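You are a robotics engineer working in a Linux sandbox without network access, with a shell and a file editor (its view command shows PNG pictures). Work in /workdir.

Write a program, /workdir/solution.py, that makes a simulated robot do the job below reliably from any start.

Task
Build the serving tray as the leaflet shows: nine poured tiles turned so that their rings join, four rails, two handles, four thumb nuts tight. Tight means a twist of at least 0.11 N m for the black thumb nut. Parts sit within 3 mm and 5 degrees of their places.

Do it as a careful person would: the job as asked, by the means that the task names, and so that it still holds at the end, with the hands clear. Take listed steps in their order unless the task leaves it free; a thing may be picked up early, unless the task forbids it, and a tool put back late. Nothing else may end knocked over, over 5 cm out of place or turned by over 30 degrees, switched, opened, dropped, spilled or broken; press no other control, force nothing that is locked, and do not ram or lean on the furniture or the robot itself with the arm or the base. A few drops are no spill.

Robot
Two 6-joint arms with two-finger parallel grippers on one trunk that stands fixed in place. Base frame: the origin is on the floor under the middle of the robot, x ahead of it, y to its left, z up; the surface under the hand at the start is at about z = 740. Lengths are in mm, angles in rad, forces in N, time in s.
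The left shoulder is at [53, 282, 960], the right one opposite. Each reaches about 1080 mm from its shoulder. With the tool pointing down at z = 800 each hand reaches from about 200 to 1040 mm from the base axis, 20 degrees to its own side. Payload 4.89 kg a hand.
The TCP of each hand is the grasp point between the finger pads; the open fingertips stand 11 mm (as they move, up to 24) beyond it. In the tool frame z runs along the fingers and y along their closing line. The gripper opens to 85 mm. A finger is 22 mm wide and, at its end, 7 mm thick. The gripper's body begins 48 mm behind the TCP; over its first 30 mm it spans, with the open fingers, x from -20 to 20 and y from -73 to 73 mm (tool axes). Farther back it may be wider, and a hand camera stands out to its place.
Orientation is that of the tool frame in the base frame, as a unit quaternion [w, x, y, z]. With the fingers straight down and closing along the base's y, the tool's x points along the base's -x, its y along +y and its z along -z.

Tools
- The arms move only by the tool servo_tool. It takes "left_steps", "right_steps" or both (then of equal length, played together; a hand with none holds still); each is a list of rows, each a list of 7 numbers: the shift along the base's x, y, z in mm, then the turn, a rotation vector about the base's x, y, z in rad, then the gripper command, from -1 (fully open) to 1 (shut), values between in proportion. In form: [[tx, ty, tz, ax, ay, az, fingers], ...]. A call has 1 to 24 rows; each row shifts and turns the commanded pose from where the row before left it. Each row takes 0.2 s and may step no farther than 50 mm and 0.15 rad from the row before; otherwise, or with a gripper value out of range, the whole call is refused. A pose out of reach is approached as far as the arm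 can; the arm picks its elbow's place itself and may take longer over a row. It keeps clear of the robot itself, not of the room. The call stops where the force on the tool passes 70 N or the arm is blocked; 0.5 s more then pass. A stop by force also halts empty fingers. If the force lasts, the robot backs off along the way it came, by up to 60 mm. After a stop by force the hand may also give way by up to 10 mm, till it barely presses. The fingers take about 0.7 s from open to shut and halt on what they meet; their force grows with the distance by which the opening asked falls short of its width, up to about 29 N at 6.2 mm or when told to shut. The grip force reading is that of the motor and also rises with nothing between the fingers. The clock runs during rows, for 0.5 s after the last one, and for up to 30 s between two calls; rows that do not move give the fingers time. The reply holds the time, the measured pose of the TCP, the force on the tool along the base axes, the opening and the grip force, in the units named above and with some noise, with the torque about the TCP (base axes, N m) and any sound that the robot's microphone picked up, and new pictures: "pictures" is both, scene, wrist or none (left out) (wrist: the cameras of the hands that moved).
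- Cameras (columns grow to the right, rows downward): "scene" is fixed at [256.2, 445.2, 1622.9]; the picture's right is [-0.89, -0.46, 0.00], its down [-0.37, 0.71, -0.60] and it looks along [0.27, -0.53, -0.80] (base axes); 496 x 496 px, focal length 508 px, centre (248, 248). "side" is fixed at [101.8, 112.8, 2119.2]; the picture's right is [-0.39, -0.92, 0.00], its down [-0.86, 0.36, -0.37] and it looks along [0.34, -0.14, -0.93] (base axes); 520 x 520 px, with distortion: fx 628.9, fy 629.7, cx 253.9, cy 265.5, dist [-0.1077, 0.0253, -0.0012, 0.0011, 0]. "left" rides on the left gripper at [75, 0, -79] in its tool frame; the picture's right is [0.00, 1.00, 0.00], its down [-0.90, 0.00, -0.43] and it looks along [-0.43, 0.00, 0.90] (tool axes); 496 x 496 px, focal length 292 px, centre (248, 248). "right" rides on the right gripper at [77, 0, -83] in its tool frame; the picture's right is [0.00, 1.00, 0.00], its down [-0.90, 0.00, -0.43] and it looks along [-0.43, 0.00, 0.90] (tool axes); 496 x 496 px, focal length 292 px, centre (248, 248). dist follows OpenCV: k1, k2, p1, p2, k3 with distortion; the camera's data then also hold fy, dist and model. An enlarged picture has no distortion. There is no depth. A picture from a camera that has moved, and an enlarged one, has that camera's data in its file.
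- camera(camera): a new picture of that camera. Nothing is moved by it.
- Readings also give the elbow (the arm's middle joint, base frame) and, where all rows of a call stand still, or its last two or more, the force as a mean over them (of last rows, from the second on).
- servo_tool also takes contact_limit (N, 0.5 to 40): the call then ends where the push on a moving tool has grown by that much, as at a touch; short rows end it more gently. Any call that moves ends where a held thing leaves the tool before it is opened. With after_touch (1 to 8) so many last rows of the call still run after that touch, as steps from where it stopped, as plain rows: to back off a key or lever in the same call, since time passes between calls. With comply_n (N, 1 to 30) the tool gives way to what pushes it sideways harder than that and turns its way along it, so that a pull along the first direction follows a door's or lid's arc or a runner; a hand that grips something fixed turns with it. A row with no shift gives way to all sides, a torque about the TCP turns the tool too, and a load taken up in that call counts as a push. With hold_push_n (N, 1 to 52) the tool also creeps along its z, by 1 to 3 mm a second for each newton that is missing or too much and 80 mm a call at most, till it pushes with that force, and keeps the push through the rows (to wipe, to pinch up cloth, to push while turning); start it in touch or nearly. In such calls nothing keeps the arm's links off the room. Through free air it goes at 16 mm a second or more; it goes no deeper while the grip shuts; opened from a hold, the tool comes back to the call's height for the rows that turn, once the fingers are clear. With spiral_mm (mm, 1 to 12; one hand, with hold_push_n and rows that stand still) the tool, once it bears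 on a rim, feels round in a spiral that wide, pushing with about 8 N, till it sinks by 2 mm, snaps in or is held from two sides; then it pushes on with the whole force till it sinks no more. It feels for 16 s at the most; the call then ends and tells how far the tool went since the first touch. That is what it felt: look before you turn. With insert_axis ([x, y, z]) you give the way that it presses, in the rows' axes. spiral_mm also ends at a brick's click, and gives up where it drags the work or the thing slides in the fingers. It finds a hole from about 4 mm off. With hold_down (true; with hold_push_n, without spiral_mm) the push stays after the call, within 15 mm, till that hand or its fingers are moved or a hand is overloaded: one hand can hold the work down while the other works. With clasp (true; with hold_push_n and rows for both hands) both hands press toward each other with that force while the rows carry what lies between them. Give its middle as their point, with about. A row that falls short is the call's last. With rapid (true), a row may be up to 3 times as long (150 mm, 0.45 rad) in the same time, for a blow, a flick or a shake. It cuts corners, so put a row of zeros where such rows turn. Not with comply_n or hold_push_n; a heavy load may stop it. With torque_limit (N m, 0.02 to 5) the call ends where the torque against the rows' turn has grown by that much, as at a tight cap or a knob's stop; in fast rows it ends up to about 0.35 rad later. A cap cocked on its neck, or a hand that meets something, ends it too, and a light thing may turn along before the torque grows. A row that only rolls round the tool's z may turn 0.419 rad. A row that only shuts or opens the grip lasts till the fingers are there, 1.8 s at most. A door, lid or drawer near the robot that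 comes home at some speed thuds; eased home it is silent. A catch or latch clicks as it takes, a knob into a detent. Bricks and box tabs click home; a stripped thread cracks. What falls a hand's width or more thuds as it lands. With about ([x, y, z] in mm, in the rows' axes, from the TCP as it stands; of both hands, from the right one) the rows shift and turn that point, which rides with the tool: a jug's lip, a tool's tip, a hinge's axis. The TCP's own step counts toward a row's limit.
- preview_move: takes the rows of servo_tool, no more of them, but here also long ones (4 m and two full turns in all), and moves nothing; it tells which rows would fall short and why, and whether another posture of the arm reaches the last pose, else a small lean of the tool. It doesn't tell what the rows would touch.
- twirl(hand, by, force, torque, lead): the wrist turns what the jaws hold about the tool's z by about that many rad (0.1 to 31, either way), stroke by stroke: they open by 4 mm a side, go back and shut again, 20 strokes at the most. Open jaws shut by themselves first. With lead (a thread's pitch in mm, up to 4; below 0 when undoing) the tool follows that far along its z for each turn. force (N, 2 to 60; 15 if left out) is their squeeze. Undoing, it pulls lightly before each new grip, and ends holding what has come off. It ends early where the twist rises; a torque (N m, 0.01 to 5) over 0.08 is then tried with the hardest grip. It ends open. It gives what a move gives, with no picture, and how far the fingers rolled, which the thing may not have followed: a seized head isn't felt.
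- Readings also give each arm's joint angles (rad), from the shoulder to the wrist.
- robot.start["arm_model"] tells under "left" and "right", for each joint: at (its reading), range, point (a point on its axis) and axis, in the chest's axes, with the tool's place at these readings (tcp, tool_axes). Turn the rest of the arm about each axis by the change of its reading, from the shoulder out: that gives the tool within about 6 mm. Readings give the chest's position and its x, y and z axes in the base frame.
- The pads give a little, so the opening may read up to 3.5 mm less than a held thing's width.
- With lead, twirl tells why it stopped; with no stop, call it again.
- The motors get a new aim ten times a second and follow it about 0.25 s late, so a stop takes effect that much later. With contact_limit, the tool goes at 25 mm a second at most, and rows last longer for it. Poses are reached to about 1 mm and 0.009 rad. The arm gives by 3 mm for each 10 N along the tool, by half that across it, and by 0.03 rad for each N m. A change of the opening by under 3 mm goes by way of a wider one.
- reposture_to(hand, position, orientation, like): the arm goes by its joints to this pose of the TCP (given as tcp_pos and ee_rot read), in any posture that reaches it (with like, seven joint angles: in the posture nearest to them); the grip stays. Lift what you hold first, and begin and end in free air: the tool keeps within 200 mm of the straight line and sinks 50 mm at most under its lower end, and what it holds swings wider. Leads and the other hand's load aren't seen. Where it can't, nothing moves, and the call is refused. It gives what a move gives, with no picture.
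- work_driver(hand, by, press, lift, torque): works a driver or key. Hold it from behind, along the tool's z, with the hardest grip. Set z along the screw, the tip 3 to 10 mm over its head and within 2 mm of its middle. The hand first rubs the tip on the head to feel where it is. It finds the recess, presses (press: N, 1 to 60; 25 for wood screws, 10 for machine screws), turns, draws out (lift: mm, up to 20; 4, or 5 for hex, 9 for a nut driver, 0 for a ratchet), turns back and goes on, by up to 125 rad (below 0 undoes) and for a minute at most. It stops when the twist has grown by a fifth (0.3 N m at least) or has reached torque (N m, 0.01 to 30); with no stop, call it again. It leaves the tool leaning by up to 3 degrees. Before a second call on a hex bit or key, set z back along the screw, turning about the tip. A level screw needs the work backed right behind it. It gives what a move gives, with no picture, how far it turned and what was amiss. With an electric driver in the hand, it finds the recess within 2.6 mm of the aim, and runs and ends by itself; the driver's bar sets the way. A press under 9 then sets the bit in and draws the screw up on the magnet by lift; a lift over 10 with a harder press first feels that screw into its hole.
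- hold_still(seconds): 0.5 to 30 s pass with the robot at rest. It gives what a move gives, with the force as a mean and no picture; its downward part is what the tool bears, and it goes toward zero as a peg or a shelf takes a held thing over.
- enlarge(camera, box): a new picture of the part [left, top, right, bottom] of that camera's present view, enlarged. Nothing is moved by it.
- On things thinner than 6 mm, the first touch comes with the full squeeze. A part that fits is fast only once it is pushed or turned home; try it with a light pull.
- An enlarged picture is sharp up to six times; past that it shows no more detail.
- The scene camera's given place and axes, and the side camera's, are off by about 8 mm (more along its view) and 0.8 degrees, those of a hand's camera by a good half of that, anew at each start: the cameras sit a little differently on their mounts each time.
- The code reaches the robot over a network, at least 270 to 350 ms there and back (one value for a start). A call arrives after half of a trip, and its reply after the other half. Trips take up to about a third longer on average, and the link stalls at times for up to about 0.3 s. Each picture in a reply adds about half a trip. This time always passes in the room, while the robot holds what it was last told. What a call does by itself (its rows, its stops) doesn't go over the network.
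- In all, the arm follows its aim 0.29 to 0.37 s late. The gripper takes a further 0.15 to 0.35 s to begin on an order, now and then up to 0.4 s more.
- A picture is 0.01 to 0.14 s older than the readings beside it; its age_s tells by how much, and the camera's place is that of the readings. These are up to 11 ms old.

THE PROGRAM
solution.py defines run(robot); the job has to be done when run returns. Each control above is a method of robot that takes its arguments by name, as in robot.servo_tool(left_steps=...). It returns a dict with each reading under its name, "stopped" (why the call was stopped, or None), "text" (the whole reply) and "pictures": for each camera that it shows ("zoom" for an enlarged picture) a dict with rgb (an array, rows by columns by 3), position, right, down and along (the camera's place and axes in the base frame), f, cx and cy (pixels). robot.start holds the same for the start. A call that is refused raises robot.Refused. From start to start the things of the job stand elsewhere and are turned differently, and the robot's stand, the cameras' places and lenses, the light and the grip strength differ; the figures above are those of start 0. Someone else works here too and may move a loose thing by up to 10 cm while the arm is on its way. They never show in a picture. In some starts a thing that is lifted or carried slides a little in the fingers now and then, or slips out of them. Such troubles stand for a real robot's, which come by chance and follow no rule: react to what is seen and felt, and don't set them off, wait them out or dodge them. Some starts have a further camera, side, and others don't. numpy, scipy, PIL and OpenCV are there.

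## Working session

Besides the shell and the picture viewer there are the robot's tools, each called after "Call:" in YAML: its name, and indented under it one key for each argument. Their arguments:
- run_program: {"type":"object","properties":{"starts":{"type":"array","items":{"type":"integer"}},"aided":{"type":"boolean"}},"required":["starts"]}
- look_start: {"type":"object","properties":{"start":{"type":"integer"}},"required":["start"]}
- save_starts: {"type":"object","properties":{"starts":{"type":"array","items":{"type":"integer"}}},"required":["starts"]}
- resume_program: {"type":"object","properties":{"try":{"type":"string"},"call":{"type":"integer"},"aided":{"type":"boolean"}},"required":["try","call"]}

Start 0 reads:
time_s: 0.0
left_tcp_pos: [652.8, 253.6, 1047.6]
left_ee_rot: [0.0, 0.0, 1.0, 0.0]
left_wrist_force: [0.3, -0.2, 0.5]
left_moment: [0.0, -0.02, 0.01]
left_grip_width: 85.1
left_finger_force: 0.1
left_joint angles: [0.054, 0.279, 0.0, 1.494, 1.773, 1.571, 0.054]
left_elbow: [176.0, 407.3, 1369.9]
right_tcp_pos: [655.3, -266.9, 987.3]
right_ee_rot: [0.0, 0.0, 1.0, 0.0]
right_wrist_force: [0.0, -0.1, 0.6]
right_moment: [0.0, -0.02, -0.02]
right_grip_width: 85.0
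right_finger_force: 0.0
right_joint angles: [0.031, 0.316, 0.0, 1.606, 1.922, 1.571, 0.031]
right_elbow: [193.9, -407.1, 1364.2]
chest position: [0.1, 0.0, 959.9]
chest axes: [[1.0, 0.0, 0.0], [0.0, 1.0, 0.0], [0.0, 0.0, 1.0]]
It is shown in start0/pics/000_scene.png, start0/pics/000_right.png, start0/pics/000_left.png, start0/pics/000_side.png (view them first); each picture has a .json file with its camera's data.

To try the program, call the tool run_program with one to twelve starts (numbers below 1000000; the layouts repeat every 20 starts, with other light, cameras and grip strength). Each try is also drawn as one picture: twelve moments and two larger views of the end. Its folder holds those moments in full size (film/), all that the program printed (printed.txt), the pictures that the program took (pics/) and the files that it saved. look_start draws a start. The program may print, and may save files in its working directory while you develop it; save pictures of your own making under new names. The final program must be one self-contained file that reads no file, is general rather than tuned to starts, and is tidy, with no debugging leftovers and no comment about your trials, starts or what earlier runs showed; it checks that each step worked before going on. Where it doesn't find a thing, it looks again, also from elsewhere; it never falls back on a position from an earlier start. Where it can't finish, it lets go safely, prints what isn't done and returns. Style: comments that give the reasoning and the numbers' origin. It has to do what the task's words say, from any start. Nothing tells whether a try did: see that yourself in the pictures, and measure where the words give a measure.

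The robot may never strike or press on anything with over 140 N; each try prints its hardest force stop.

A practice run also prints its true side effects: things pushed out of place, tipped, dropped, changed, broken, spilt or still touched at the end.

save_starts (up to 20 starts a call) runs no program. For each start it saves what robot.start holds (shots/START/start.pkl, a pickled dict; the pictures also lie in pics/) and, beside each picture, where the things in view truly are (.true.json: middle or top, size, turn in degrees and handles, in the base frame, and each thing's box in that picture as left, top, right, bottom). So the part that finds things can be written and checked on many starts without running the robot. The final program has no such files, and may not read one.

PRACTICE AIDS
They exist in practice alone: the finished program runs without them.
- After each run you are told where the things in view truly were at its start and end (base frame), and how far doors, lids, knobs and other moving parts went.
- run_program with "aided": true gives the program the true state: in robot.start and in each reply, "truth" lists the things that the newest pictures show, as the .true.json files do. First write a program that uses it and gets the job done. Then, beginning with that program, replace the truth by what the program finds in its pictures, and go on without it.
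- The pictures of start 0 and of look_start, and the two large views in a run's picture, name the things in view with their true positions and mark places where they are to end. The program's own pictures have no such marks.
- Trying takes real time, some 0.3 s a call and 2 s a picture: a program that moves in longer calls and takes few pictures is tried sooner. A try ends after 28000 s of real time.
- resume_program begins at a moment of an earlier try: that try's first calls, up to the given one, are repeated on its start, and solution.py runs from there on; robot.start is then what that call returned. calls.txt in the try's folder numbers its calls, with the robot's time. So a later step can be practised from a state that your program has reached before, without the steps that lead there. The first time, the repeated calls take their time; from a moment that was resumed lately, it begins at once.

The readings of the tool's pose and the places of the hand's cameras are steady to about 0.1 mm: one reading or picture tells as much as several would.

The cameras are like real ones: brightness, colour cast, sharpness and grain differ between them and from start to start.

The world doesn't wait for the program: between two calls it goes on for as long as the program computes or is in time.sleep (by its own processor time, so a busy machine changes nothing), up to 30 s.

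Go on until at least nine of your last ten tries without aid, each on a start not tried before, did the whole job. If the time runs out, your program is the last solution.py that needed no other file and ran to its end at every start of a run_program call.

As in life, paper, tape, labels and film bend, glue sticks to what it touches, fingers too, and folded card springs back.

```bash
cd /workdir; ls -laR . | head -60; nproc; free -g; python3 -c "import numpy, scipy, cv2, PIL; print(numpy.__version__, scipy.__version__, cv2.__version__, PIL.__version__)"; python3 --version
```

```text
.:
total 16
drwxr-xr-x  4 agent agent 4096 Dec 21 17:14 .
drwxr-xr-x 22 root  root  4096 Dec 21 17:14 ..
drwxr-xr-x  2 agent agent 4096 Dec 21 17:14 pics
drwxr-xr-x  3 agent agent 4096 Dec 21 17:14 start0

./pics:
total 8
drwxr-xr-x 2 agent agent 4096 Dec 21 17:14 .
drwxr-xr-x 4 agent agent 4096 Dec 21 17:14 ..

./start0:
total 12
drwxr-xr-x 3 agent agent 4096 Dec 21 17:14 .
drwxr-xr-x 4 agent agent 4096 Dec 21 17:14 ..
drwxr-xr-x 2 agent agent 4096 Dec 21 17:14 pics

./start0/pics:
total 1272
drwxr-xr-x 2 agent agent   4096 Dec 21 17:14 .
drwxr-xr-x 3 agent agent   4096 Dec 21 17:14 ..
-rw-r--r-- 1 agent agent    194 Jan  1  1970 000_left.json
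-rw-r--r-- 1 agent agent 289663 Jan  1  1970 000_left.png
-rw-r--r-- 1 agent agent    196 Jan  1  1970 000_right.json
-rw-r--r-- 1 agent agent 274777 Jan  1  1970 000_right.png
-rw-r--r-- 1 agent agent    194 Jan  1  1970 000_scene.json
-rw-r--r-- 1 agent agent 337978 Jan  1  1970 000_scene.png
-rw-r--r-- 1 agent agent    276 Jan  1  1970 000_side.json
-rw-r--r-- 1 agent agent 367655 Jan  1  1970 000_side.png
2
               total        used        free      shared  buff/cache   available
Mem:               3           0           3           0           0           3
Swap:              0           0           0
2.3.5 1.16.1 4.12.0 12.3.0
Python 3.13.15
```

View /workdir/start0/pics/000_scene.png

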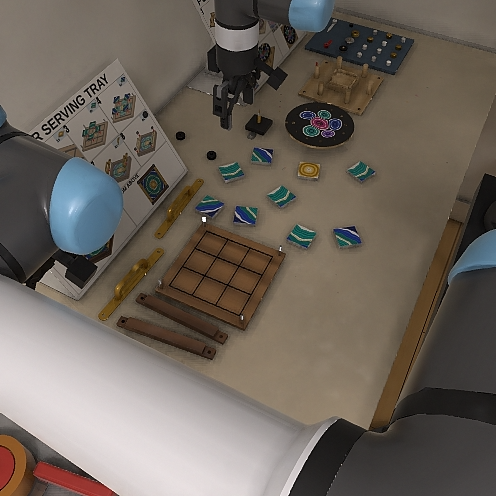

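View /workdir/start0/pics/000_right.png

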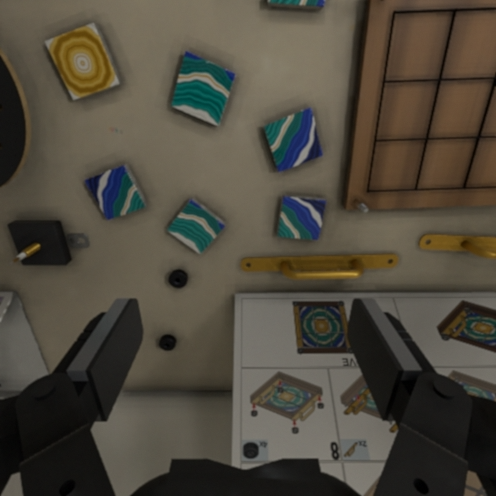

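View /workdir/start0/pics/000_left.png

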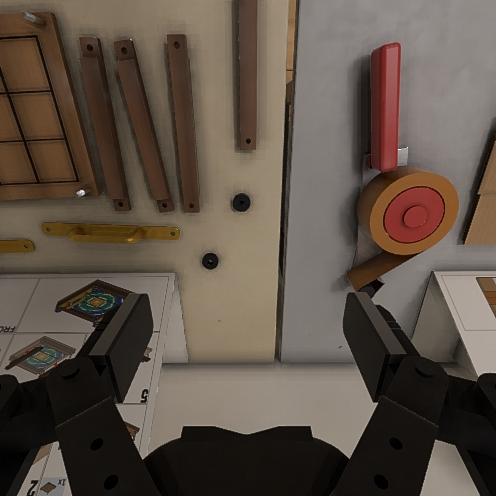

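View /workdir/start0/pics/000_side.png

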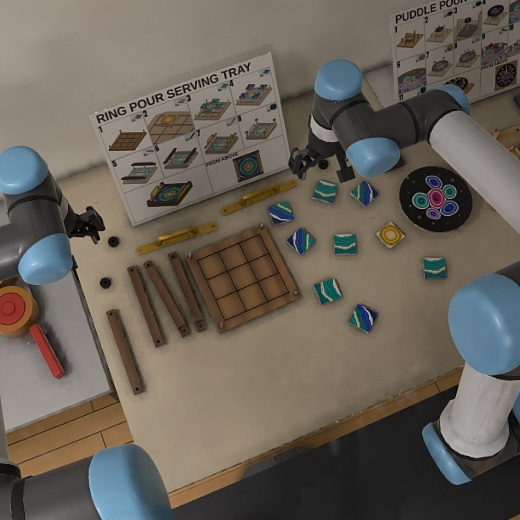

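Call:
look_start:
  start: 0

```text
time_s: 0.0
left_tcp_pos: [652.8, 253.6, 1047.6]
left_ee_rot: [0.0, 0.0, 1.0, 0.0]
left_wrist_force: [0.3, -0.2, 0.5]
left_moment: [0.0, -0.02, 0.01]
left_grip_width: 85.1
left_finger_force: 0.1
left_joint angles: [0.054, 0.279, 0.0, 1.494, 1.773, 1.571, 0.054]
left_elbow: [176.0, 407.3, 1369.9]
right_tcp_pos: [655.3, -266.9, 987.3]
right_ee_rot: [0.0, 0.0, 1.0, 0.0]
right_wrist_force: [0.0, -0.1, 0.6]
right_moment: [0.0, -0.02, -0.02]
right_grip_width: 85.0
right_finger_force: 0.0
right_joint angles: [0.031, 0.316, 0.0, 1.606, 1.922, 1.571, 0.031]
right_elbow: [193.9, -407.1, 1364.2]
chest position: [0.1, 0.0, 959.9]
chest axes: [[1.0, 0.0, 0.0], [0.0, 1.0, 0.0], [0.0, 0.0, 1.0]]
pictures: runs/001_start0/pics/000_scene.png, runs/001_start0/pics/000_right.png, runs/001_start0/pics/000_left.png, runs/001_start0/pics/000_side.png
```

Call:
save_starts:
  starts: [0,1,2,3,4,5,6,7,8,9,10,11,12,13,14,15,16,17,18,19]

```text
shots/0: start.pkl, 
shots/1: start.pkl, 
shots/2: start.pkl, 
shots/3: start.pkl, 
shots/4: start.pkl, 
shots/5: start.pkl, 
shots/6: start.pkl, 
shots/7: start.pkl, 
shots/8: start.pkl, 
shots/9: start.pkl, 
shots/10: start.pkl, 
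shots/11: start.pkl, 
shots/12: start.pkl, 
shots/13: start.pkl, 
shots/14: start.pkl, 
shots/15: start.pkl, 
shots/16: start.pkl, 
shots/17: start.pkl, 
shots/18: start.pkl, 
shots/19: start.pkl, 
```

```bash
cd /workdir; ls -R shots/0 runs; cat start0/pics/*.json; echo; python3 -c "
import pickle
d=pickle.load(open('shots/0/start.pkl','rb'))
def show(d,i=0):
    for k,v in d.items():
        if isinstance(v,dict):
            print(' '*i+k+':'); show(v,i+2)
        elif hasattr(v,'shape') and v.size>20: print(' '*i+k, v.shape, v.dtype)
        else: print(' '*i+k, repr(v))
show(d)
"
```

```text
runs:
001_start0

runs/001_start0:
pics

runs/001_start0/pics:
000_left.json
000_left.png
000_right.json
000_right.png
000_scene.json
000_scene.png
000_side.json
000_side.png

shots/0:
pics
start.pkl

shots/0/pics:
000_left.json
000_left.png
000_right.json
000_right.png
000_scene.json
000_scene.png
000_side.json
000_side.png
{"position": [578.2, 253.7, 1126.6], "right": [-0.0008, 1.0, -0.0007], "down": [0.9029, 0.001, 0.4299], "along": [0.4299, -0.0003, -0.9029], "f": 292.1, "cx": 248.0, "cy": 248.0, "age_s": 0.053}{"position": [578.8, -267.1, 1070.4], "right": [-0.0005, 1.0, -0.0005], "down": [0.9029, 0.0007, 0.4299], "along": [0.4299, -0.0002, -0.9029], "f": 292.1, "cx": 248.0, "cy": 248.0, "age_s": 0.044}{"position": [256.2, 445.2, 1622.9], "right": [-0.8898, -0.4564, 0.0], "down": [-0.3651, 0.7118, -0.6001], "along": [0.2738, -0.5339, -0.8], "f": 508.4, "cx": 248.0, "cy": 248.0, "age_s": 0.027}{"position": [101.8, 112.8, 2119.2], "right": [-0.3894, -0.9211, 0.0], "down": [-0.8564, 0.3621, -0.3682], "along": [0.3391, -0.1434, -0.9298], "f": 628.9, "cx": 253.9, "cy": 265.5, "fy": 629.7, "dist": [-0.1077, 0.0253, -0.0012, 0.0011, 0], "model": "radial", "age_s": 0.044}
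stopped None
text 'time_s: 0.0\nleft_tcp_pos: [652.8, 253.6, 1047.6]\nleft_ee_rot: [0.0, 0.0, 1.0, 0.0]\nleft_wrist_force: [0.3, -0.2, 0.5]\nleft_moment: [0.0, -0.02, 0.01]\nleft_grip_width: 85.1\nleft_finger_force: 0.1\nleft_joint angles: [0.054, 0.279, 0.0, 1.494, 1.773, 1.571, 0.054]\nleft_elbow: [176.0, 407.3, 1369.9]\nright_tcp_pos: [655.3, -266.9, 987.3]\nright_ee_rot: [0.0, 0.0, 1.0, 0.0]\nright_wrist_force: [0.0, -0.1, 0.6]\nright_moment: [0.0, -0.02, -0.02]\nright_grip_width: 85.0\nright_finger_force: 0.0\nright_joint angles: [0.031, 0.316, 0.0, 1.606, 1.922, 1.571, 0.031]\nright_elbow: [193.9, -407.1, 1364.2]\nchest position: [0.1, 0.0, 959.9]\nchest axes: [[1.0, 0.0, 0.0], [0.0, 1.0, 0.0], [0.0, 0.0, 1.0]]'
time_s 0.0
left_tcp_pos [652.8, 253.6, 1047.6]
left_ee_rot [0.0, 0.0, 1.0, 0.0]
left_wrist_force [0.3, -0.2, 0.5]
left_moment [0.0, -0.02, 0.01]
left_grip_width 85.1
left_finger_force 0.1
left_joint angles [0.054, 0.279, 0.0, 1.494, 1.773, 1.571, 0.054]
left_elbow [176.0, 407.3, 1369.9]
right_tcp_pos [655.3, -266.9, 987.3]
right_ee_rot [0.0, 0.0, 1.0, 0.0]
right_wrist_force [0.0, -0.1, 0.6]
right_moment [0.0, -0.02, -0.02]
right_grip_width 85.0
right_finger_force 0.0
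right_joint angles [0.031, 0.316, 0.0, 1.606, 1.922, 1.571, 0.031]
right_elbow [193.9, -407.1, 1364.2]
chest position [0.1, 0.0, 959.9]
chest axes [[1.0, 0.0, 0.0], [0.0, 1.0, 0.0], [0.0, 0.0, 1.0]]
pictures:
  scene:
    position array([ 256.2,  445.2, 1622.9])
    right array([-0.8898, -0.4564,  0.    ])
    down array([-0.3651,  0.7118, -0.6001])
    along array([ 0.2738, -0.5339, -0.8   ])
    f 508.4
    cx 248.0
    cy 248.0
    age_s 0.027
    rgb (496, 496, 3) uint8
  right:
    position array([ 578.8, -267.1, 1070.4])
    right array([-5.e-04,  1.e+00, -5.e-04])
    down array([9.029e-01, 7.000e-04, 4.299e-01])
    along array([ 4.299e-01, -2.000e-04, -9.029e-01])
    f 292.1
    cx 248.0
    cy 248.0
    age_s 0.044
    rgb (496, 496, 3) uint8
  left:
    position array([ 578.2,  253.7, 1126.6])
    right array([-8.e-04,  1.e+00, -7.e-04])
    down array([0.9029, 0.001 , 0.4299])
    along array([ 4.299e-01, -3.000e-04, -9.029e-01])
    f 292.1
    cx 248.0
    cy 248.0
    age_s 0.053
    rgb (496, 496, 3) uint8
  side:
    position array([ 101.8,  112.8, 2119.2])
    right array([-0.3894, -0.9211,  0.    ])
    down array([-0.8564,  0.3621, -0.3682])
    along array([ 0.3391, -0.1434, -0.9298])
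    f 628.9
    cx 253.9
    cy 265.5
    fy 629.7
    dist array([-0.1077,  0.0253, -0.0012,  0.0011,  0.    ])
    model 'radial'
    age_s 0.044
    rgb (520, 520, 3) uint8
arm_model:
  left:
    at [0.05393, 0.27873, 0.0, 1.49487, 1.7736, 1.57062, 0.05393]
    range [[-2.96706, 2.96706], [-1.65806, 1.95477], [0.0, 0.0], [0.03491, 2.86234], [-1.15192, 4.76475], [-2.96706, 2.96706], [-3.05433, 3.05433]]
    point [[60.0, 420.0, 0.0], [52.6, 282.2, 0.0], [52.6, 282.2, 0.0], [176.4, 406.7, 408.6], [559.8, 386.0, 329.7], [552.9, 259.2, 329.7], [652.8, 253.8, 229.7]]
    axis [[0.0, 0.0, -1.0], [0.054, 0.9985, 0.0], [0.0, 0.0, 0.0], [0.054, 0.9985, 0.0], [-0.054, -0.9985, 0.0], [0.9985, -0.054, 0.0], [0.0, 0.0001, 1.0]]
    slides [False, False, False, False, False, False, False]
    tcp [652.8, 253.7, 87.6]
    tool_axes [[-1.0, 0.0, 0.0], [0.0, 1.0, -0.0001], [0.0, -0.0001, -1.0]]
  right:
    at [0.03194, 0.31538, 0.0, 1.60658, 1.92178, 1.5708, 0.03194]
    range [[-2.96706, 2.96706], [-1.65806, 1.95477], [0.0, 0.0], [0.03491, 2.86234], [-1.15192, 4.76475], [-2.96706, 2.96706], [-3.05433, 3.05433]]
    point [[60.0, -420.0, 0.0], [55.6, -282.1, 0.0], [55.6, -282.1, 0.0], [191.5, -408.8, 404.0], [559.4, -397.0, 269.2], [555.4, -270.1, 269.2], [655.3, -266.9, 169.2]]
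    axis [[0.0, 0.0, 1.0], [-0.032, 0.9995, 0.0], [0.0, 0.0, 0.0], [-0.032, 0.9995, 0.0], [0.032, -0.9995, 0.0], [-0.9995, -0.032, 0.0], [0.0, 0.0, -1.0]]
    slides [False, False, False, False, False, False, False]
    tcp [655.3, -266.9, 27.2]
    tool_axes [[-1.0, 0.0, 0.0], [0.0, 1.0, 0.0], [0.0, 0.0, -1.0]]
```

```bash
cd /workdir; find . -name "*true*" | head; ls -la shots/*/pics | head -80; md5sum start0/pics/*.png runs/001_start0/pics/*.png shots/0/pics/*.png
```

```text
shots/0/pics:
total 1332
drwxr-xr-x 2 agent agent   4096 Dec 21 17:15 .
drwxr-xr-x 3 agent agent   4096 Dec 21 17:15 ..
-rw-r--r-- 1 agent agent    194 Jan  1  1970 000_left.json
-rw-r--r-- 1 agent agent 305639 Jan  1  1970 000_left.png
-rw-r--r-- 1 agent agent    196 Jan  1  1970 000_right.json
-rw-r--r-- 1 agent agent 293910 Jan  1  1970 000_right.png
-rw-r--r-- 1 agent agent    194 Jan  1  1970 000_scene.json
-rw-r--r-- 1 agent agent 350533 Jan  1  1970 000_scene.png
-rw-r--r-- 1 agent agent    276 Jan  1  1970 000_side.json
-rw-r--r-- 1 agent agent 384204 Jan  1  1970 000_side.png

shots/1/pics:
total 1344
drwxr-xr-x 2 agent agent   4096 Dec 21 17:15 .
drwxr-xr-x 3 agent agent   4096 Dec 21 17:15 ..
-rw-r--r-- 1 agent agent    193 Jan  1  1970 000_left.json
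-rw-r--r-- 1 agent agent 311459 Jan  1  1970 000_left.png
-rw-r--r-- 1 agent agent    192 Jan  1  1970 000_right.json
-rw-r--r-- 1 agent agent 333859 Jan  1  1970 000_right.png
-rw-r--r-- 1 agent agent    195 Jan  1  1970 000_scene.json
-rw-r--r-- 1 agent agent 327584 Jan  1  1970 000_scene.png
-rw-r--r-- 1 agent agent    274 Jan  1  1970 000_side.json
-rw-r--r-- 1 agent agent 371436 Jan  1  1970 000_side.png

shots/10/pics:
total 1316
drwxr-xr-x 2 agent agent   4096 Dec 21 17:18 .
drwxr-xr-x 3 agent agent   4096 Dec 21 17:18 ..
-rw-r--r-- 1 agent agent    189 Jan  1  1970 000_left.json
-rw-r--r-- 1 agent agent 290929 Jan  1  1970 000_left.png
-rw-r--r-- 1 agent agent    194 Jan  1  1970 000_right.json
-rw-r--r-- 1 agent agent 305486 Jan  1  1970 000_right.png
-rw-r--r-- 1 agent agent    196 Jan  1  1970 000_scene.json
-rw-r--r-- 1 agent agent 347759 Jan  1  1970 000_scene.png
-rw-r--r-- 1 agent agent    276 Jan  1  1970 000_side.json
-rw-r--r-- 1 agent agent 371564 Jan  1  1970 000_side.png

shots/11/pics:
total 1304
drwxr-xr-x 2 agent agent   4096 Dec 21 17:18 .
drwxr-xr-x 3 agent agent   4096 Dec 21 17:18 ..
-rw-r--r-- 1 agent agent    193 Jan  1  1970 000_left.json
-rw-r--r-- 1 agent agent 291119 Jan  1  1970 000_left.png
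-rw-r--r-- 1 agent agent    193 Jan  1  1970 000_right.json
-rw-r--r-- 1 agent agent 305267 Jan  1  1970 000_right.png
-rw-r--r-- 1 agent agent    196 Jan  1  1970 000_scene.json
-rw-r--r-- 1 agent agent 351413 Jan  1  1970 000_scene.png
-rw-r--r-- 1 agent agent    275 Jan  1  1970 000_side.json
-rw-r--r-- 1 agent agent 354110 Jan  1  1970 000_side.png

shots/12/pics:
total 1388
drwxr-xr-x 2 agent agent   4096 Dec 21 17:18 .
drwxr-xr-x 3 agent agent   4096 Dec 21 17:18 ..
-rw-r--r-- 1 agent agent    194 Jan  1  1970 000_left.json
-rw-r--r-- 1 agent agent 291149 Jan  1  1970 000_left.png
-rw-r--r-- 1 agent agent    194 Jan  1  1970 000_right.json
-rw-r--r-- 1 agent agent 338395 Jan  1  1970 000_right.png
-rw-r--r-- 1 agent agent    195 Jan  1  1970 000_scene.json
-rw-r--r-- 1 agent agent 369172 Jan  1  1970 000_scene.png
-rw-r--r-- 1 agent agent    276 Jan  1  1970 000_side.json
-rw-r--r-- 1 agent agent 386089 Jan  1  1970 000_side.png

shots/13/pics:
total 1320
drwxr-xr-x 2 agent agent   4096 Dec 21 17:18 .
drwxr-xr-x 3 agent agent   4096 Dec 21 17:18 ..
-rw-r--r-- 1 agent agent    194 Jan  1  1970 000_left.json
-rw-r--r-- 1 agent agent 285529 Jan  1  1970 000_left.png
-rw-r--r-- 1 agent agent    194 Jan  1  1970 000_right.json
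-rw-r--r-- 1 agent agent 305237 Jan  1  1970 000_right.png
-rw-r--r-- 1 agent agent    196 Jan  1  1970 000_scene.json
-rw-r--r-- 1 agent agent 371868 Jan  1  1970 000_scene.png
-rw-r--r-- 1 agent agent    275 Jan  1  1970 000_side.json
-rw-r--r-- 1 agent agent 357529 Jan  1  1970 000_side.png

shots/14/pics:
total 1376
8cf8549aee595a8e55b0aceeb1e56a1e  start0/pics/000_left.png
1da81bcbe38ac50aa0a3f9b6e3bb5b1f  start0/pics/000_right.png
7850ea4c059bf8bde8a0f1773e2c177b  start0/pics/000_scene.png
977e4d9af8740ffd1912f6c0c7f7613e  start0/pics/000_side.png
8cf8549aee595a8e55b0aceeb1e56a1e  runs/001_start0/pics/000_left.png
1da81bcbe38ac50aa0a3f9b6e3bb5b1f  runs/001_start0/pics/000_right.png
7850ea4c059bf8bde8a0f1773e2c177b  runs/001_start0/pics/000_scene.png
977e4d9af8740ffd1912f6c0c7f7613e  runs/001_start0/pics/000_side.png
bf6f249559a588405dc53ad2c86f4062  shots/0/pics/000_left.png
050b81ebc93fb8f3e781c898e281461b  shots/0/pics/000_right.png
1ed93fda732f5c95eb8dc86b8f2c985d  shots/0/pics/000_scene.png
035c094866554482279bc8436048121b  shots/0/pics/000_side.png
```

View /workdir/runs/001_start0/pics/000_side.png

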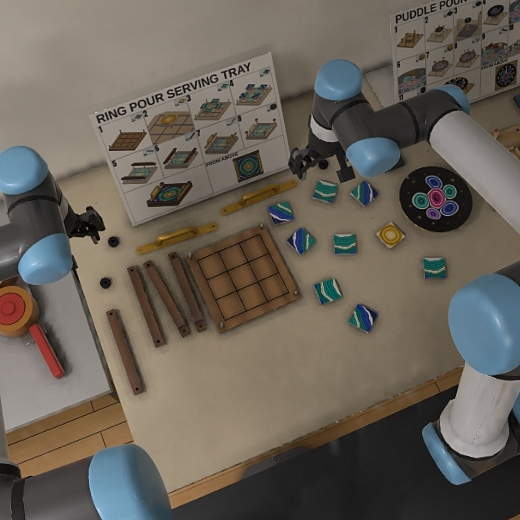

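```bash
cd /workdir; mkdir -p my; cat > my/montage.py <<'E'
import sys, cv2, numpy as np, os
def montage(files, out, cols=4, size=None, labels=None):
    ims=[]
    for i,f in enumerate(files):
        im=cv2.imread(f) if isinstance(f,str) and os.path.exists(f) else (f if not isinstance(f,str) else np.zeros((496,496,3),np.uint8))
        if size: im=cv2.resize(im,(size,size),interpolation=cv2.INTER_AREA if im.shape[0]>size else cv2.INTER_CUBIC)
        im=im.copy()
        cv2.putText(im,labels[i] if labels else (f[-28:] if isinstance(f,str) else str(i)),(4,14),0,0.45,(0,255,255),1)
        ims.append(im)
    while len(ims)%cols: ims.append(np.zeros_like(ims[0]))
    cv2.imwrite(out,np.vstack([np.hstack(ims[i:i+cols]) for i in range(0,len(ims),cols)]))
if __name__=='__main__':
    montage(sys.argv[4:],sys.argv[1],int(sys.argv[2]),int(sys.argv[3]))
E
ls shots/*/pics/000_side.png | wc -l
python3 my/montage.py my/m1.png 3 520 $(for i in 1 2 3 4 5 6 7 8 9; do echo shots/$i/pics/000_side.png; done)
python3 my/montage.py my/m2.png 3 520 $(for i in 10 11 12 13 14 15 16 17 18; do echo shots/$i/pics/000_side.png; done)
python3 - <<'E'
import pickle
for i in range(20):
    d=pickle.load(open(f'/workdir/shots/{i}/start.pkl','rb'))
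    print(i,d['left_tcp_pos'],d['right_tcp_pos'],d['chest position'],d['left_ee_rot'],d['right_ee_rot'],{k:(v['position'].tolist(),v['f']) for k,v in d['pictures'].items() if k in('scene','side')}, d['pictures']['left']['f'], d['pictures']['right']['f'])
E
```

```text
20
0 [652.8, 253.6, 1047.6] [655.3, -266.9, 987.3] [0.1, 0.0, 959.9] [0.0, 0.0, 1.0, 0.0] [0.0, 0.0, 1.0, 0.0] {'scene': ([256.2, 445.2, 1622.9], 508.4), 'side': ([101.8, 112.8, 2119.2], 628.9)} 292.1 292.1
1 [641.7, 467.5, 1086.5] [547.0, -121.4, 1082.9] [-0.1, -0.0, 959.9] [0.0, 0.0, 1.0, 0.0] [0.001, 0.0, 1.0, 0.001] {'scene': ([14.2, 736.5, 1492.9], 435.6), 'side': ([234.3, 224.2, 1886.5], 515.0)} 292.1 292.1
2 [539.1, 291.4, 1081.6] [643.7, -215.3, 1066.3] [-0.1, 0.1, 959.8] [0.0, 0.0, 1.0, 0.0] [0.0, 0.0, 1.0, 0.0] {'scene': ([140.7, 1038.9, 1664.1], 612.1), 'side': ([267.4, 65.5, 1831.0], 445.0)} 292.1 292.1
3 [629.0, 398.9, 1086.0] [551.0, -102.6, 1083.1] [-0.0, 0.2, 959.9] [0.0, 0.0, 1.0, 0.0] [0.0, 0.0, 1.0, 0.001] {'scene': ([685.9, -865.1, 1839.5], 675.8), 'side': ([242.9, 108.1, 1836.8], 487.1)} 292.1 292.1
4 [677.8, 350.6, 997.9] [532.9, -173.7, 987.5] [0.1, -0.2, 960.0] [0.0, 0.0, 1.0, 0.0] [0.0, 0.0, 1.0, 0.0] {'scene': ([137.7, 349.6, 1686.5], 502.9), 'side': ([748.7, -83.7, 1856.9], 463.0)} 292.1 292.1
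5 [512.4, 227.1, 1064.5] [532.8, -173.8, 1008.8] [-0.2, -0.0, 960.0] [0.0, 0.0, 1.0, 0.0] [0.0, 0.0, 1.0, 0.0] {'scene': ([423.7, 757.9, 1470.4], 519.0), 'side': ([660.7, 127.9, 1886.0], 488.5)} 292.1 292.1
6 [536.1, 163.7, 983.1] [577.6, -274.1, 1055.2] [0.0, 0.0, 960.0] [0.0, 0.0, 1.0, 0.0] [0.0, 0.0, 1.0, 0.0] {'scene': ([843.9, -697.5, 1498.6], 468.6), 'side': ([441.0, 146.6, 1794.2], 431.6)} 292.1 292.1
7 [524.5, 197.9, 1025.4] [671.4, -212.6, 985.8] [-0.1, -0.0, 959.8] [0.0, 0.0, 1.0, 0.0] [0.0, 0.0, 1.0, 0.0] {'scene': ([840.0, 694.0, 1490.3], 519.3), 'side': ([342.4, -72.4, 1808.3], 501.9)} 292.1 292.1
8 [611.2, 199.1, 1020.1] [543.1, -370.1, 1073.9] [-0.1, -0.1, 959.9] [0.0, 0.0, 1.0, 0.0] [0.001, -0.001, 1.0, -0.002] {'scene': ([-53.6, -753.7, 1461.9], 525.3), 'side': ([204.6, -12.1, 1871.3], 546.0)} 292.1 292.1
9 [638.0, 308.9, 1022.4] [535.9, -164.6, 1042.7] [0.1, 0.0, 960.1] [0.0, 0.0, 1.0, 0.0] [0.0, 0.0, 1.0, 0.0] {'scene': ([817.7, 511.1, 1689.5], 461.5), 'side': ([308.8, 181.3, 1863.5], 401.9)} 292.1 292.1
10 [666.1, 454.1, 1006.4] [540.4, -148.3, 1051.5] [0.0, 0.0, 959.9] [0.0, 0.0, 1.0, 0.0] [0.0, 0.0, 1.0, 0.0] {'scene': ([773.0, -695.9, 1535.6], 489.3), 'side': ([344.7, 173.7, 1859.5], 431.3)} 292.1 292.1
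11 [552.0, 96.1, 979.6] [559.2, -409.6, 1015.9] [0.2, 0.0, 960.0] [0.0, 0.0, 1.0, 0.0] [0.0, 0.0, 1.0, 0.0] {'scene': ([768.8, -878.0, 1449.7], 429.0), 'side': ([350.5, -138.2, 1846.8], 494.5)} 292.1 292.1
12 [587.7, 440.9, 985.0] [652.4, -178.5, 1033.1] [0.0, 0.0, 960.0] [0.0, 0.0, 1.0, 0.0] [0.0, 0.0, 1.0, 0.0] {'scene': ([832.6, 734.5, 1559.8], 498.7), 'side': ([265.3, 237.9, 1824.5], 426.5)} 292.1 292.1
13 [645.7, 388.0, 1082.8] [547.0, -123.1, 1008.0] [-0.0, -0.1, 959.8] [0.0, 0.0, 1.0, 0.0] [0.0, 0.0, 1.0, 0.0] {'scene': ([854.8, -659.2, 1993.7], 657.0), 'side': ([328.7, 314.2, 1813.5], 427.5)} 292.1 292.1
14 [586.6, 298.0, 1049.7] [629.4, -168.5, 1063.6] [0.1, -0.2, 960.1] [0.0, 0.0, 1.0, 0.0] [0.0, 0.0, 1.0, 0.0] {'scene': ([898.6, -496.7, 1707.7], 477.2), 'side': ([348.3, 79.3, 1860.2], 428.1)} 292.1 292.1
15 [526.2, 312.6, 993.2] [617.7, -196.1, 982.7] [-0.0, 0.2, 960.1] [0.0, 0.0, 1.0, 0.0] [0.0, 0.0, 1.0, 0.0] {'scene': ([175.9, 1070.9, 1523.5], 610.2), 'side': ([422.3, 146.6, 1816.1], 492.3)} 292.1 292.1
16 [523.7, 199.9, 1024.3] [700.4, -210.5, 984.4] [0.1, -0.0, 960.0] [0.0, 0.0, 1.0, 0.0] [0.0, 0.0, 1.0, 0.0] {'scene': ([777.3, 774.0, 1478.8], 526.5), 'side': ([244.6, -102.4, 1835.7], 525.8)} 292.1 292.1
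17 [521.9, 204.5, 1057.2] [579.8, -234.7, 1038.6] [0.1, 0.0, 960.2] [0.0, 0.0, 1.0, 0.0] [0.0, 0.0, 1.0, 0.0] {'scene': ([939.5, -601.6, 1555.5], 444.6), 'side': ([390.1, 59.6, 1791.5], 424.1)} 292.1 292.1
18 [671.8, 373.6, 1052.1] [524.2, -198.6, 1038.5] [-0.2, 0.2, 960.0] [0.0, 0.0, 1.0, 0.0] [0.0, 0.0, 1.0, 0.0] {'scene': ([743.4, -645.2, 1621.0], 432.4), 'side': ([195.5, 196.8, 2176.4], 534.1)} 292.1 292.1
19 [460.5, 383.1, 1020.0] [551.2, -102.2, 1079.0] [-0.1, 0.1, 960.1] [0.0, 0.0, 1.0, 0.0] [0.0, 0.0, 1.0, 0.0] {'scene': ([292.3, -536.3, 1424.2], 503.2), 'side': ([184.6, 204.5, 2096.1], 627.7)} 292.1 292.1
```

View /workdir/my/m1.png

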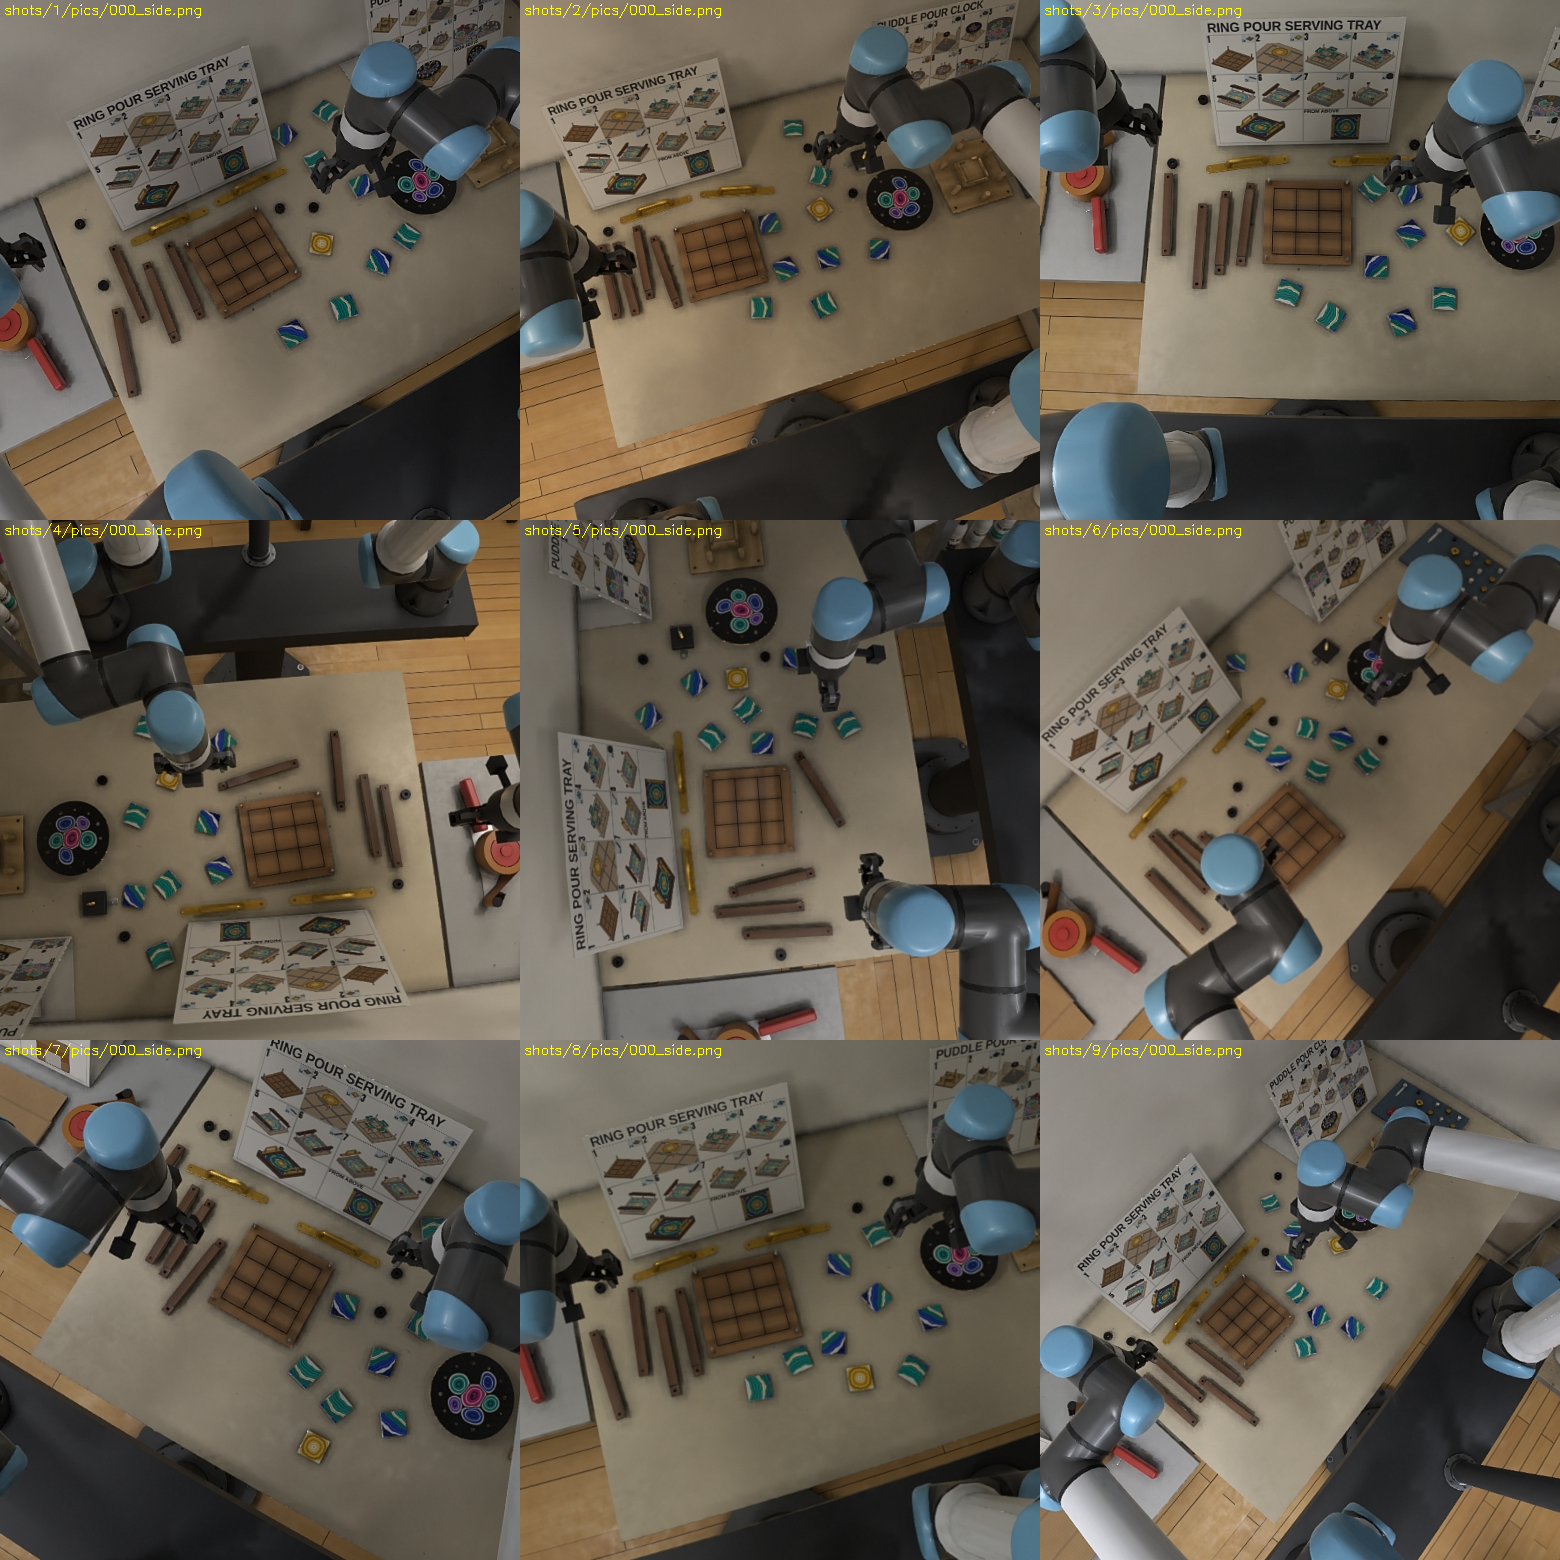

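View /workdir/my/m2.png

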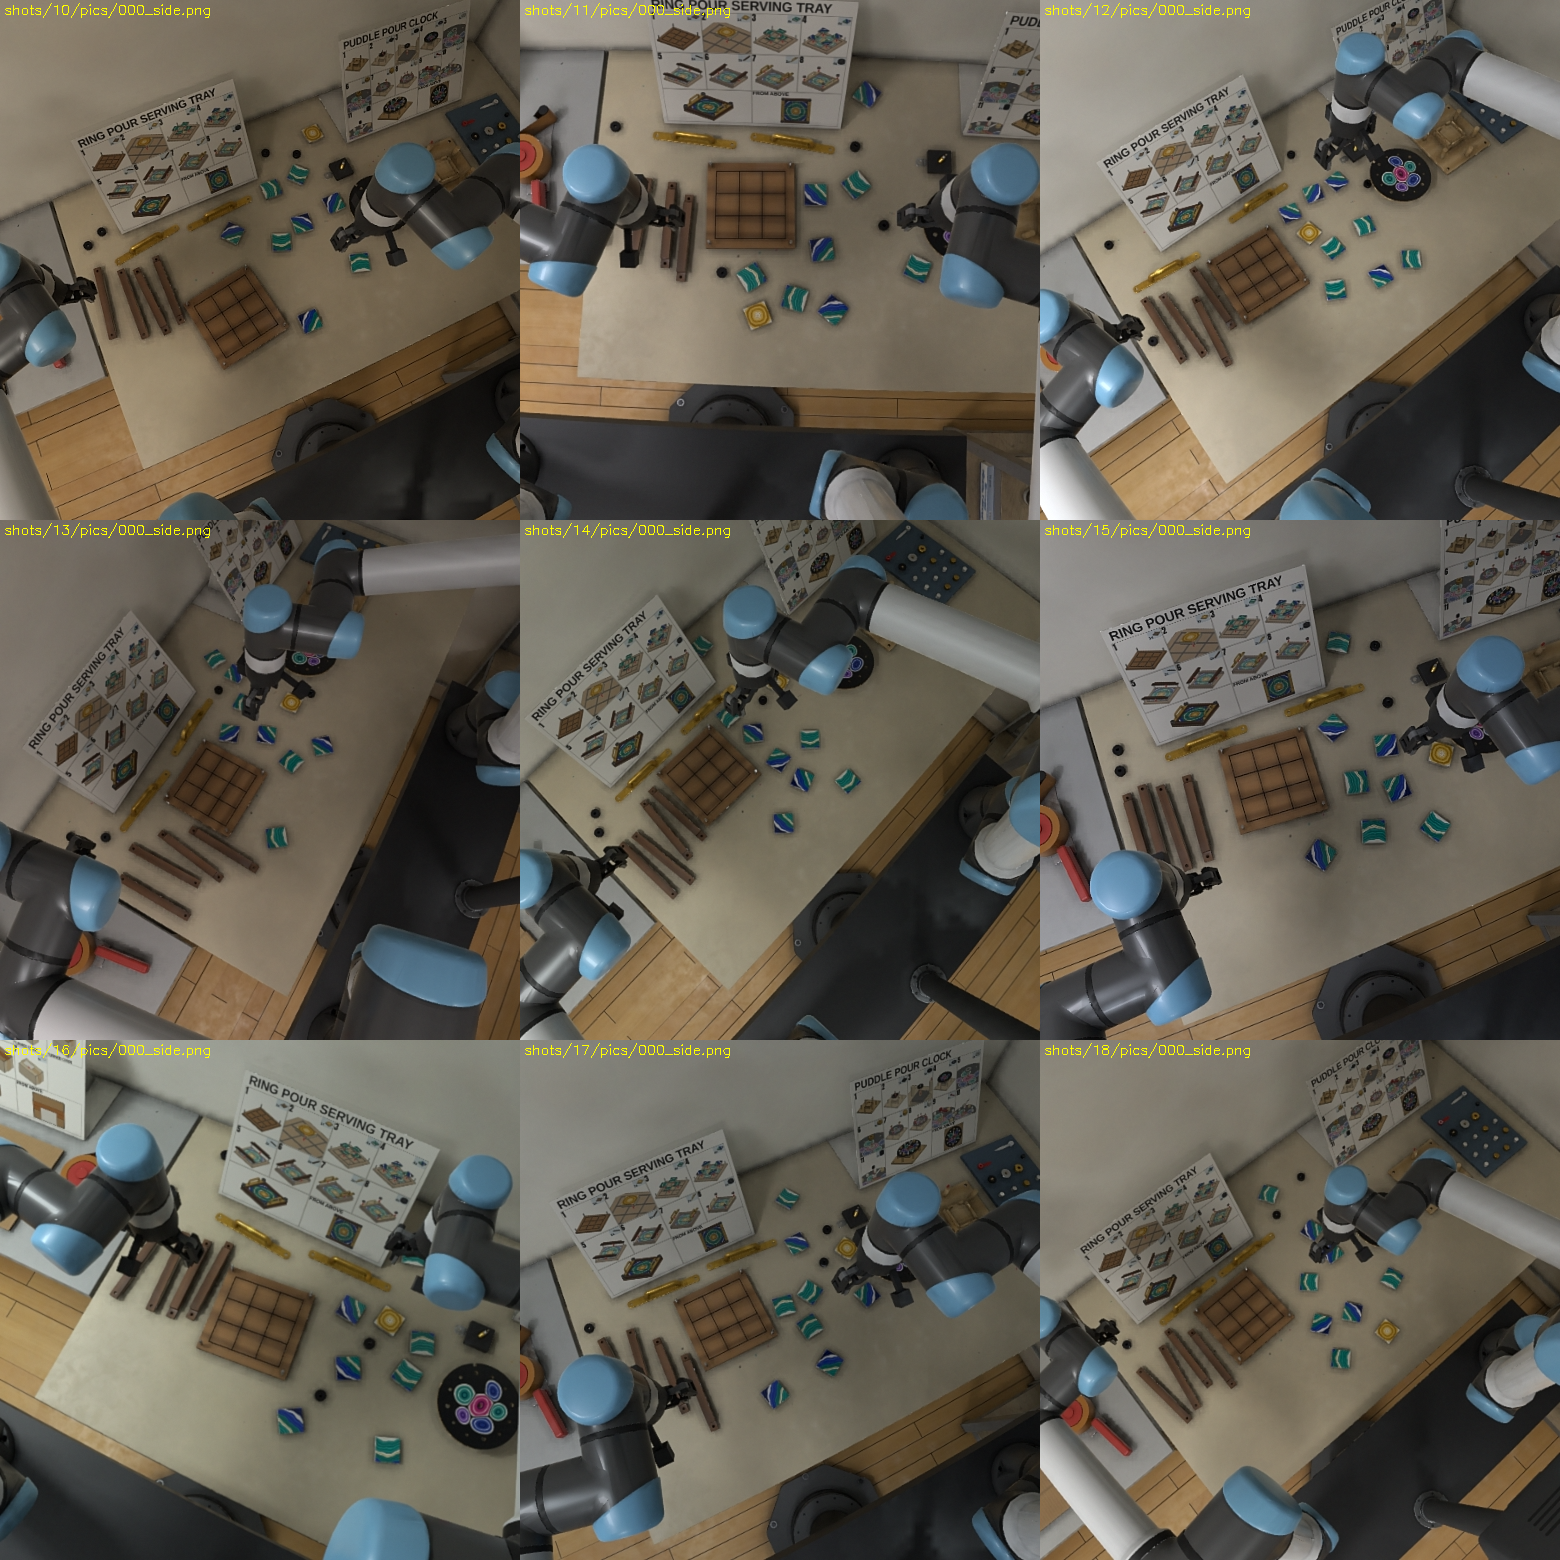

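```bash
cd /workdir; cat > solution.py <<'E'
import json, numpy as np
def run(robot):
    s=robot.start
    print(s.keys())
    print(json.dumps(s.get('truth'),default=str)[:6000])
    print([m for m in dir(robot) if not m.startswith('_')])
    for box in ([85,45,295,235],[90,100,170,180],[140,85,220,165],[195,65,275,145],[105,145,185,225],[150,125,230,205],[205,110,285,190]):
        r=robot.enlarge(camera='side',box=box)
        print(r.keys(), r['text'], {k:(v if k!='rgb' else v.shape) for k,v in r['pictures']['zoom'].items()})
    r=robot.enlarge(camera='right',box=[330,130,450,250])
    r=robot.enlarge(camera='right',box=[130,240,230,340])
    r=robot.enlarge(camera='right',box=[230,180,410,360])
    r=robot.enlarge(camera='left',box=[40,140,160,260])
    r=robot.enlarge(camera='left',box=[0,0,120,120])
    r=robot.enlarge(camera='scene',box=[90,170,290,370])
    print(json.dumps(r.get('truth'),default=str)[:3000])
E
```

```text
(no output)
```

Call:
run_program:
  starts: [0]
  aided: true

```text
start 0: the program ran to its end; ended at 7 s after 13 calls; force stops 0; side effects: none; picture: runs/003_start0/film.png
truly, at the start (base frame, mm): 
truly, at the end (base frame, mm): 
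.1, 'cx': 419.0, 'cy': 569.7, 'age_s': 0.027, 'rgb': (520, 520, 3)}
dict_keys(['stopped', 'text', '6.33 times; it has an f, cx and cy of its own', 'truth', 'pictures']) 6.33 times; it has an f, cx and cy of its own {'position': array([ 101.8,  112.8, 2119.2]), 'right': array([-0.3894, -0.9211,  0.    ]), 'down': array([-0.8564,  0.3621, -0.3682]), 'along': array([ 0.3391, -0.1434, -0.9298]), 'f': 3981.9, 'cx': 1053.5, 'cy': 1061.7, 'age_s': 0.048, 'rgb': (520, 520, 3)}
dict_keys(['stopped', 'text', '6.37 times; it has an f, cx and cy of its own', 'truth', 'pictures']) 6.37 times; it has an f, cx and cy of its own {'position': array([ 101.8,  112.8, 2119.2]), 'right': array([-0.3894, -0.9211,  0.    ]), 'down': array([-0.8564,  0.3621, -0.3682]), 'along': array([ 0.3391, -0.1434, -0.9298]), 'f': 4003.0, 'cx': 735.4, 'cy': 1160.6, 'age_s': 0.033, 'rgb': (520, 520, 3)}
dict_keys(['stopped', 'text', '6.37 times; it has an f, cx and cy of its own', 'truth', 'pictures']) 6.37 times; it has an f, cx and cy of its own {'position': array([ 101.8,  112.8, 2119.2]), 'right': array([-0.3894, -0.9211,  0.    ]), 'down': array([-0.8564,  0.3621, -0.3682]), 'along': array([ 0.3391, -0.1434, -0.9298]), 'f': 4003.0, 'cx': 382.0, 'cy': 1288.3, 'age_s': 0.031, 'rgb': (520, 520, 3)}
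dict_keys(['stopped', 'text', '6.39 times; it has an f, cx and cy of its own', 'truth', 'pictures']) 6.39 times; it has an f, cx and cy of its own {'position': array([ 101.8,  112.8, 2119.2]), 'right': array([-0.3894, -0.9211,  0.    ]), 'down': array([-0.8564,  0.3621, -0.3682]), 'along': array([ 0.3391, -0.1434, -0.9298]), 'f': 4015.6, 'cx': 960.7, 'cy': 777.2, 'age_s': 0.029, 'rgb': (520, 520, 3)}
dict_keys(['stopped', 'text', '6.43 times; it has an f, cx and cy of its own', 'truth', 'pictures']) 6.43 times; it has an f, cx and cy of its own {'position': array([ 101.8,  112.8, 2119.2]), 'right': array([-0.3894, -0.9211,  0.    ]), 'down': array([-0.8564,  0.3621, -0.3682]), 'along': array([ 0.3391, -0.1434, -0.9298]), 'f': 4041.3, 'cx': 673.6, 'cy': 908.6, 'age_s': 0.047, 'rgb': (520, 520, 3)}
dict_keys(['stopped', 'text', '6.43 times; it has an f, cx and cy of its own', 'truth', 'pictures']) 6.43 times; it has an f, cx and cy of its own {'position': array([ 101.8,  112.8, 2119.2]), 'right': array([-0.3894, -0.9211,  0.    ]), 'down': array([-0.8564,  0.3621, -0.3682]), 'along': array([ 0.3391, -0.1434, -0.9298]), 'f': 4045.6, 'cx': 317.8, 'cy': 1005.6, 'age_s': 0.045, 'rgb': (520, 520, 3)}
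[]
```

```bash
cd /workdir; ls -R runs/003_start0; head -c 1500 runs/003_start0/printed.txt; cat runs/003_start0/calls.txt; python3 my/montage.py my/m1.png 3 520 $(ls runs/003_start0/pics/*zoom*.png | head -9);  python3 my/montage.py my/m2.png 2 520 $(ls runs/003_start0/pics/*zoom*.png | tail -4)
```

```text
runs/003_start0:
calls.txt
film
film.png
pics
printed.txt
solution.py

runs/003_start0/film:
00_0s.png
01_0s.png
02_0s.png
03_6s.png
04_6s.png
05_6s.png
06_6s.png
07_6s.png
08_6s.png
09_7s.png
10_7s.png
11_7s.png

runs/003_start0/pics:
000_left.json
000_left.png
000_right.json
000_right.png
000_scene.json
000_scene.png
000_side.json
000_side.png
001_zoom.json
001_zoom.png
002_zoom.json
002_zoom.png
003_zoom.json
003_zoom.png
004_zoom.json
004_zoom.png
005_zoom.json
005_zoom.png
006_zoom.json
006_zoom.png
007_zoom.json
007_zoom.png
008_zoom.json
008_zoom.png
009_zoom.json
009_zoom.png
010_zoom.json
010_zoom.png
011_zoom.json
011_zoom.png
013_zoom.json
013_zoom.png
014_zoom.json
014_zoom.png
dict_keys(['stopped', 'text', 'time_s', 'left_tcp_pos', 'left_ee_rot', 'left_wrist_force', 'left_moment', 'left_grip_width', 'left_finger_force', 'left_joint angles', 'left_elbow', 'right_tcp_pos', 'right_ee_rot', 'right_wrist_force', 'right_moment', 'right_grip_width', 'right_finger_force', 'right_joint angles', 'right_elbow', 'chest position', 'chest axes', 'truth', 'pictures', 'arm_model'])
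[]
['Refused', 'start']
dict_keys(['stopped', 'text', '2.43 times; it has an f, cx and cy of its own', 'truth', 'pictures']) 2.43 times; it has an f, cx and cy of its own {'position': array([ 101.8,  112.8, 2119.2]), 'right': array([-0.3894, -0.9211,  0.    ]), 'down': array([-0.8564,  0.3621, -0.3682]), 'along': array([ 0.3391, -0.1434, -0.9298]), 'f': 1527.1, 'cx': 419.0, 'cy': 569.7, 'age_s': 0.027, 'rgb': (520, 520, 3)}
dict_keys(['stopped', 'text', '6.33 times; it has an f, cx and cy of its own', 'truth', 'pictures']) 6.33 times; it has an f, cx and cy of its own {'position': array([ 101.8,  112.8, 2119.2]), 'right': array([-0.3894, -0.9211,  0.    ]), 'down': array([-0.8564,  0.3621, -0.3682]), 'along': array([ 0.3391, -0.1434, -0.9298]), 'f': 3981.9, 'cx': 1053.5, 'cy': 1061.7, 'age_s': 0.048, 'rgb': (520, 520, 3)}
dict_keys(['stopped', 'text', '6.37 times; it has an f, cx and cy of its own', 'truth', 'pictures']) 6.37 times; it has an f, cx and cy of its own {'position': array([ 101.8,  112.8, 2119.2]), 'right': array([-0.3894, -0.9211,  0.    ]), 'down': array([-0.8564,  0.36211 0.2 s enlarge
2 0.7 s enlarge
3 1.3 s enlarge
4 1.8 s enlarge
5 2.3 s enlarge
6 2.8 s enlarge
7 3.3 s enlarge
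8 3.8 s enlarge
9 4.3 s enlarge
10 4.8 s enlarge
11 5.3 s enlarge
12 5.8 s enlarge
13 6.3 s enlarge
```

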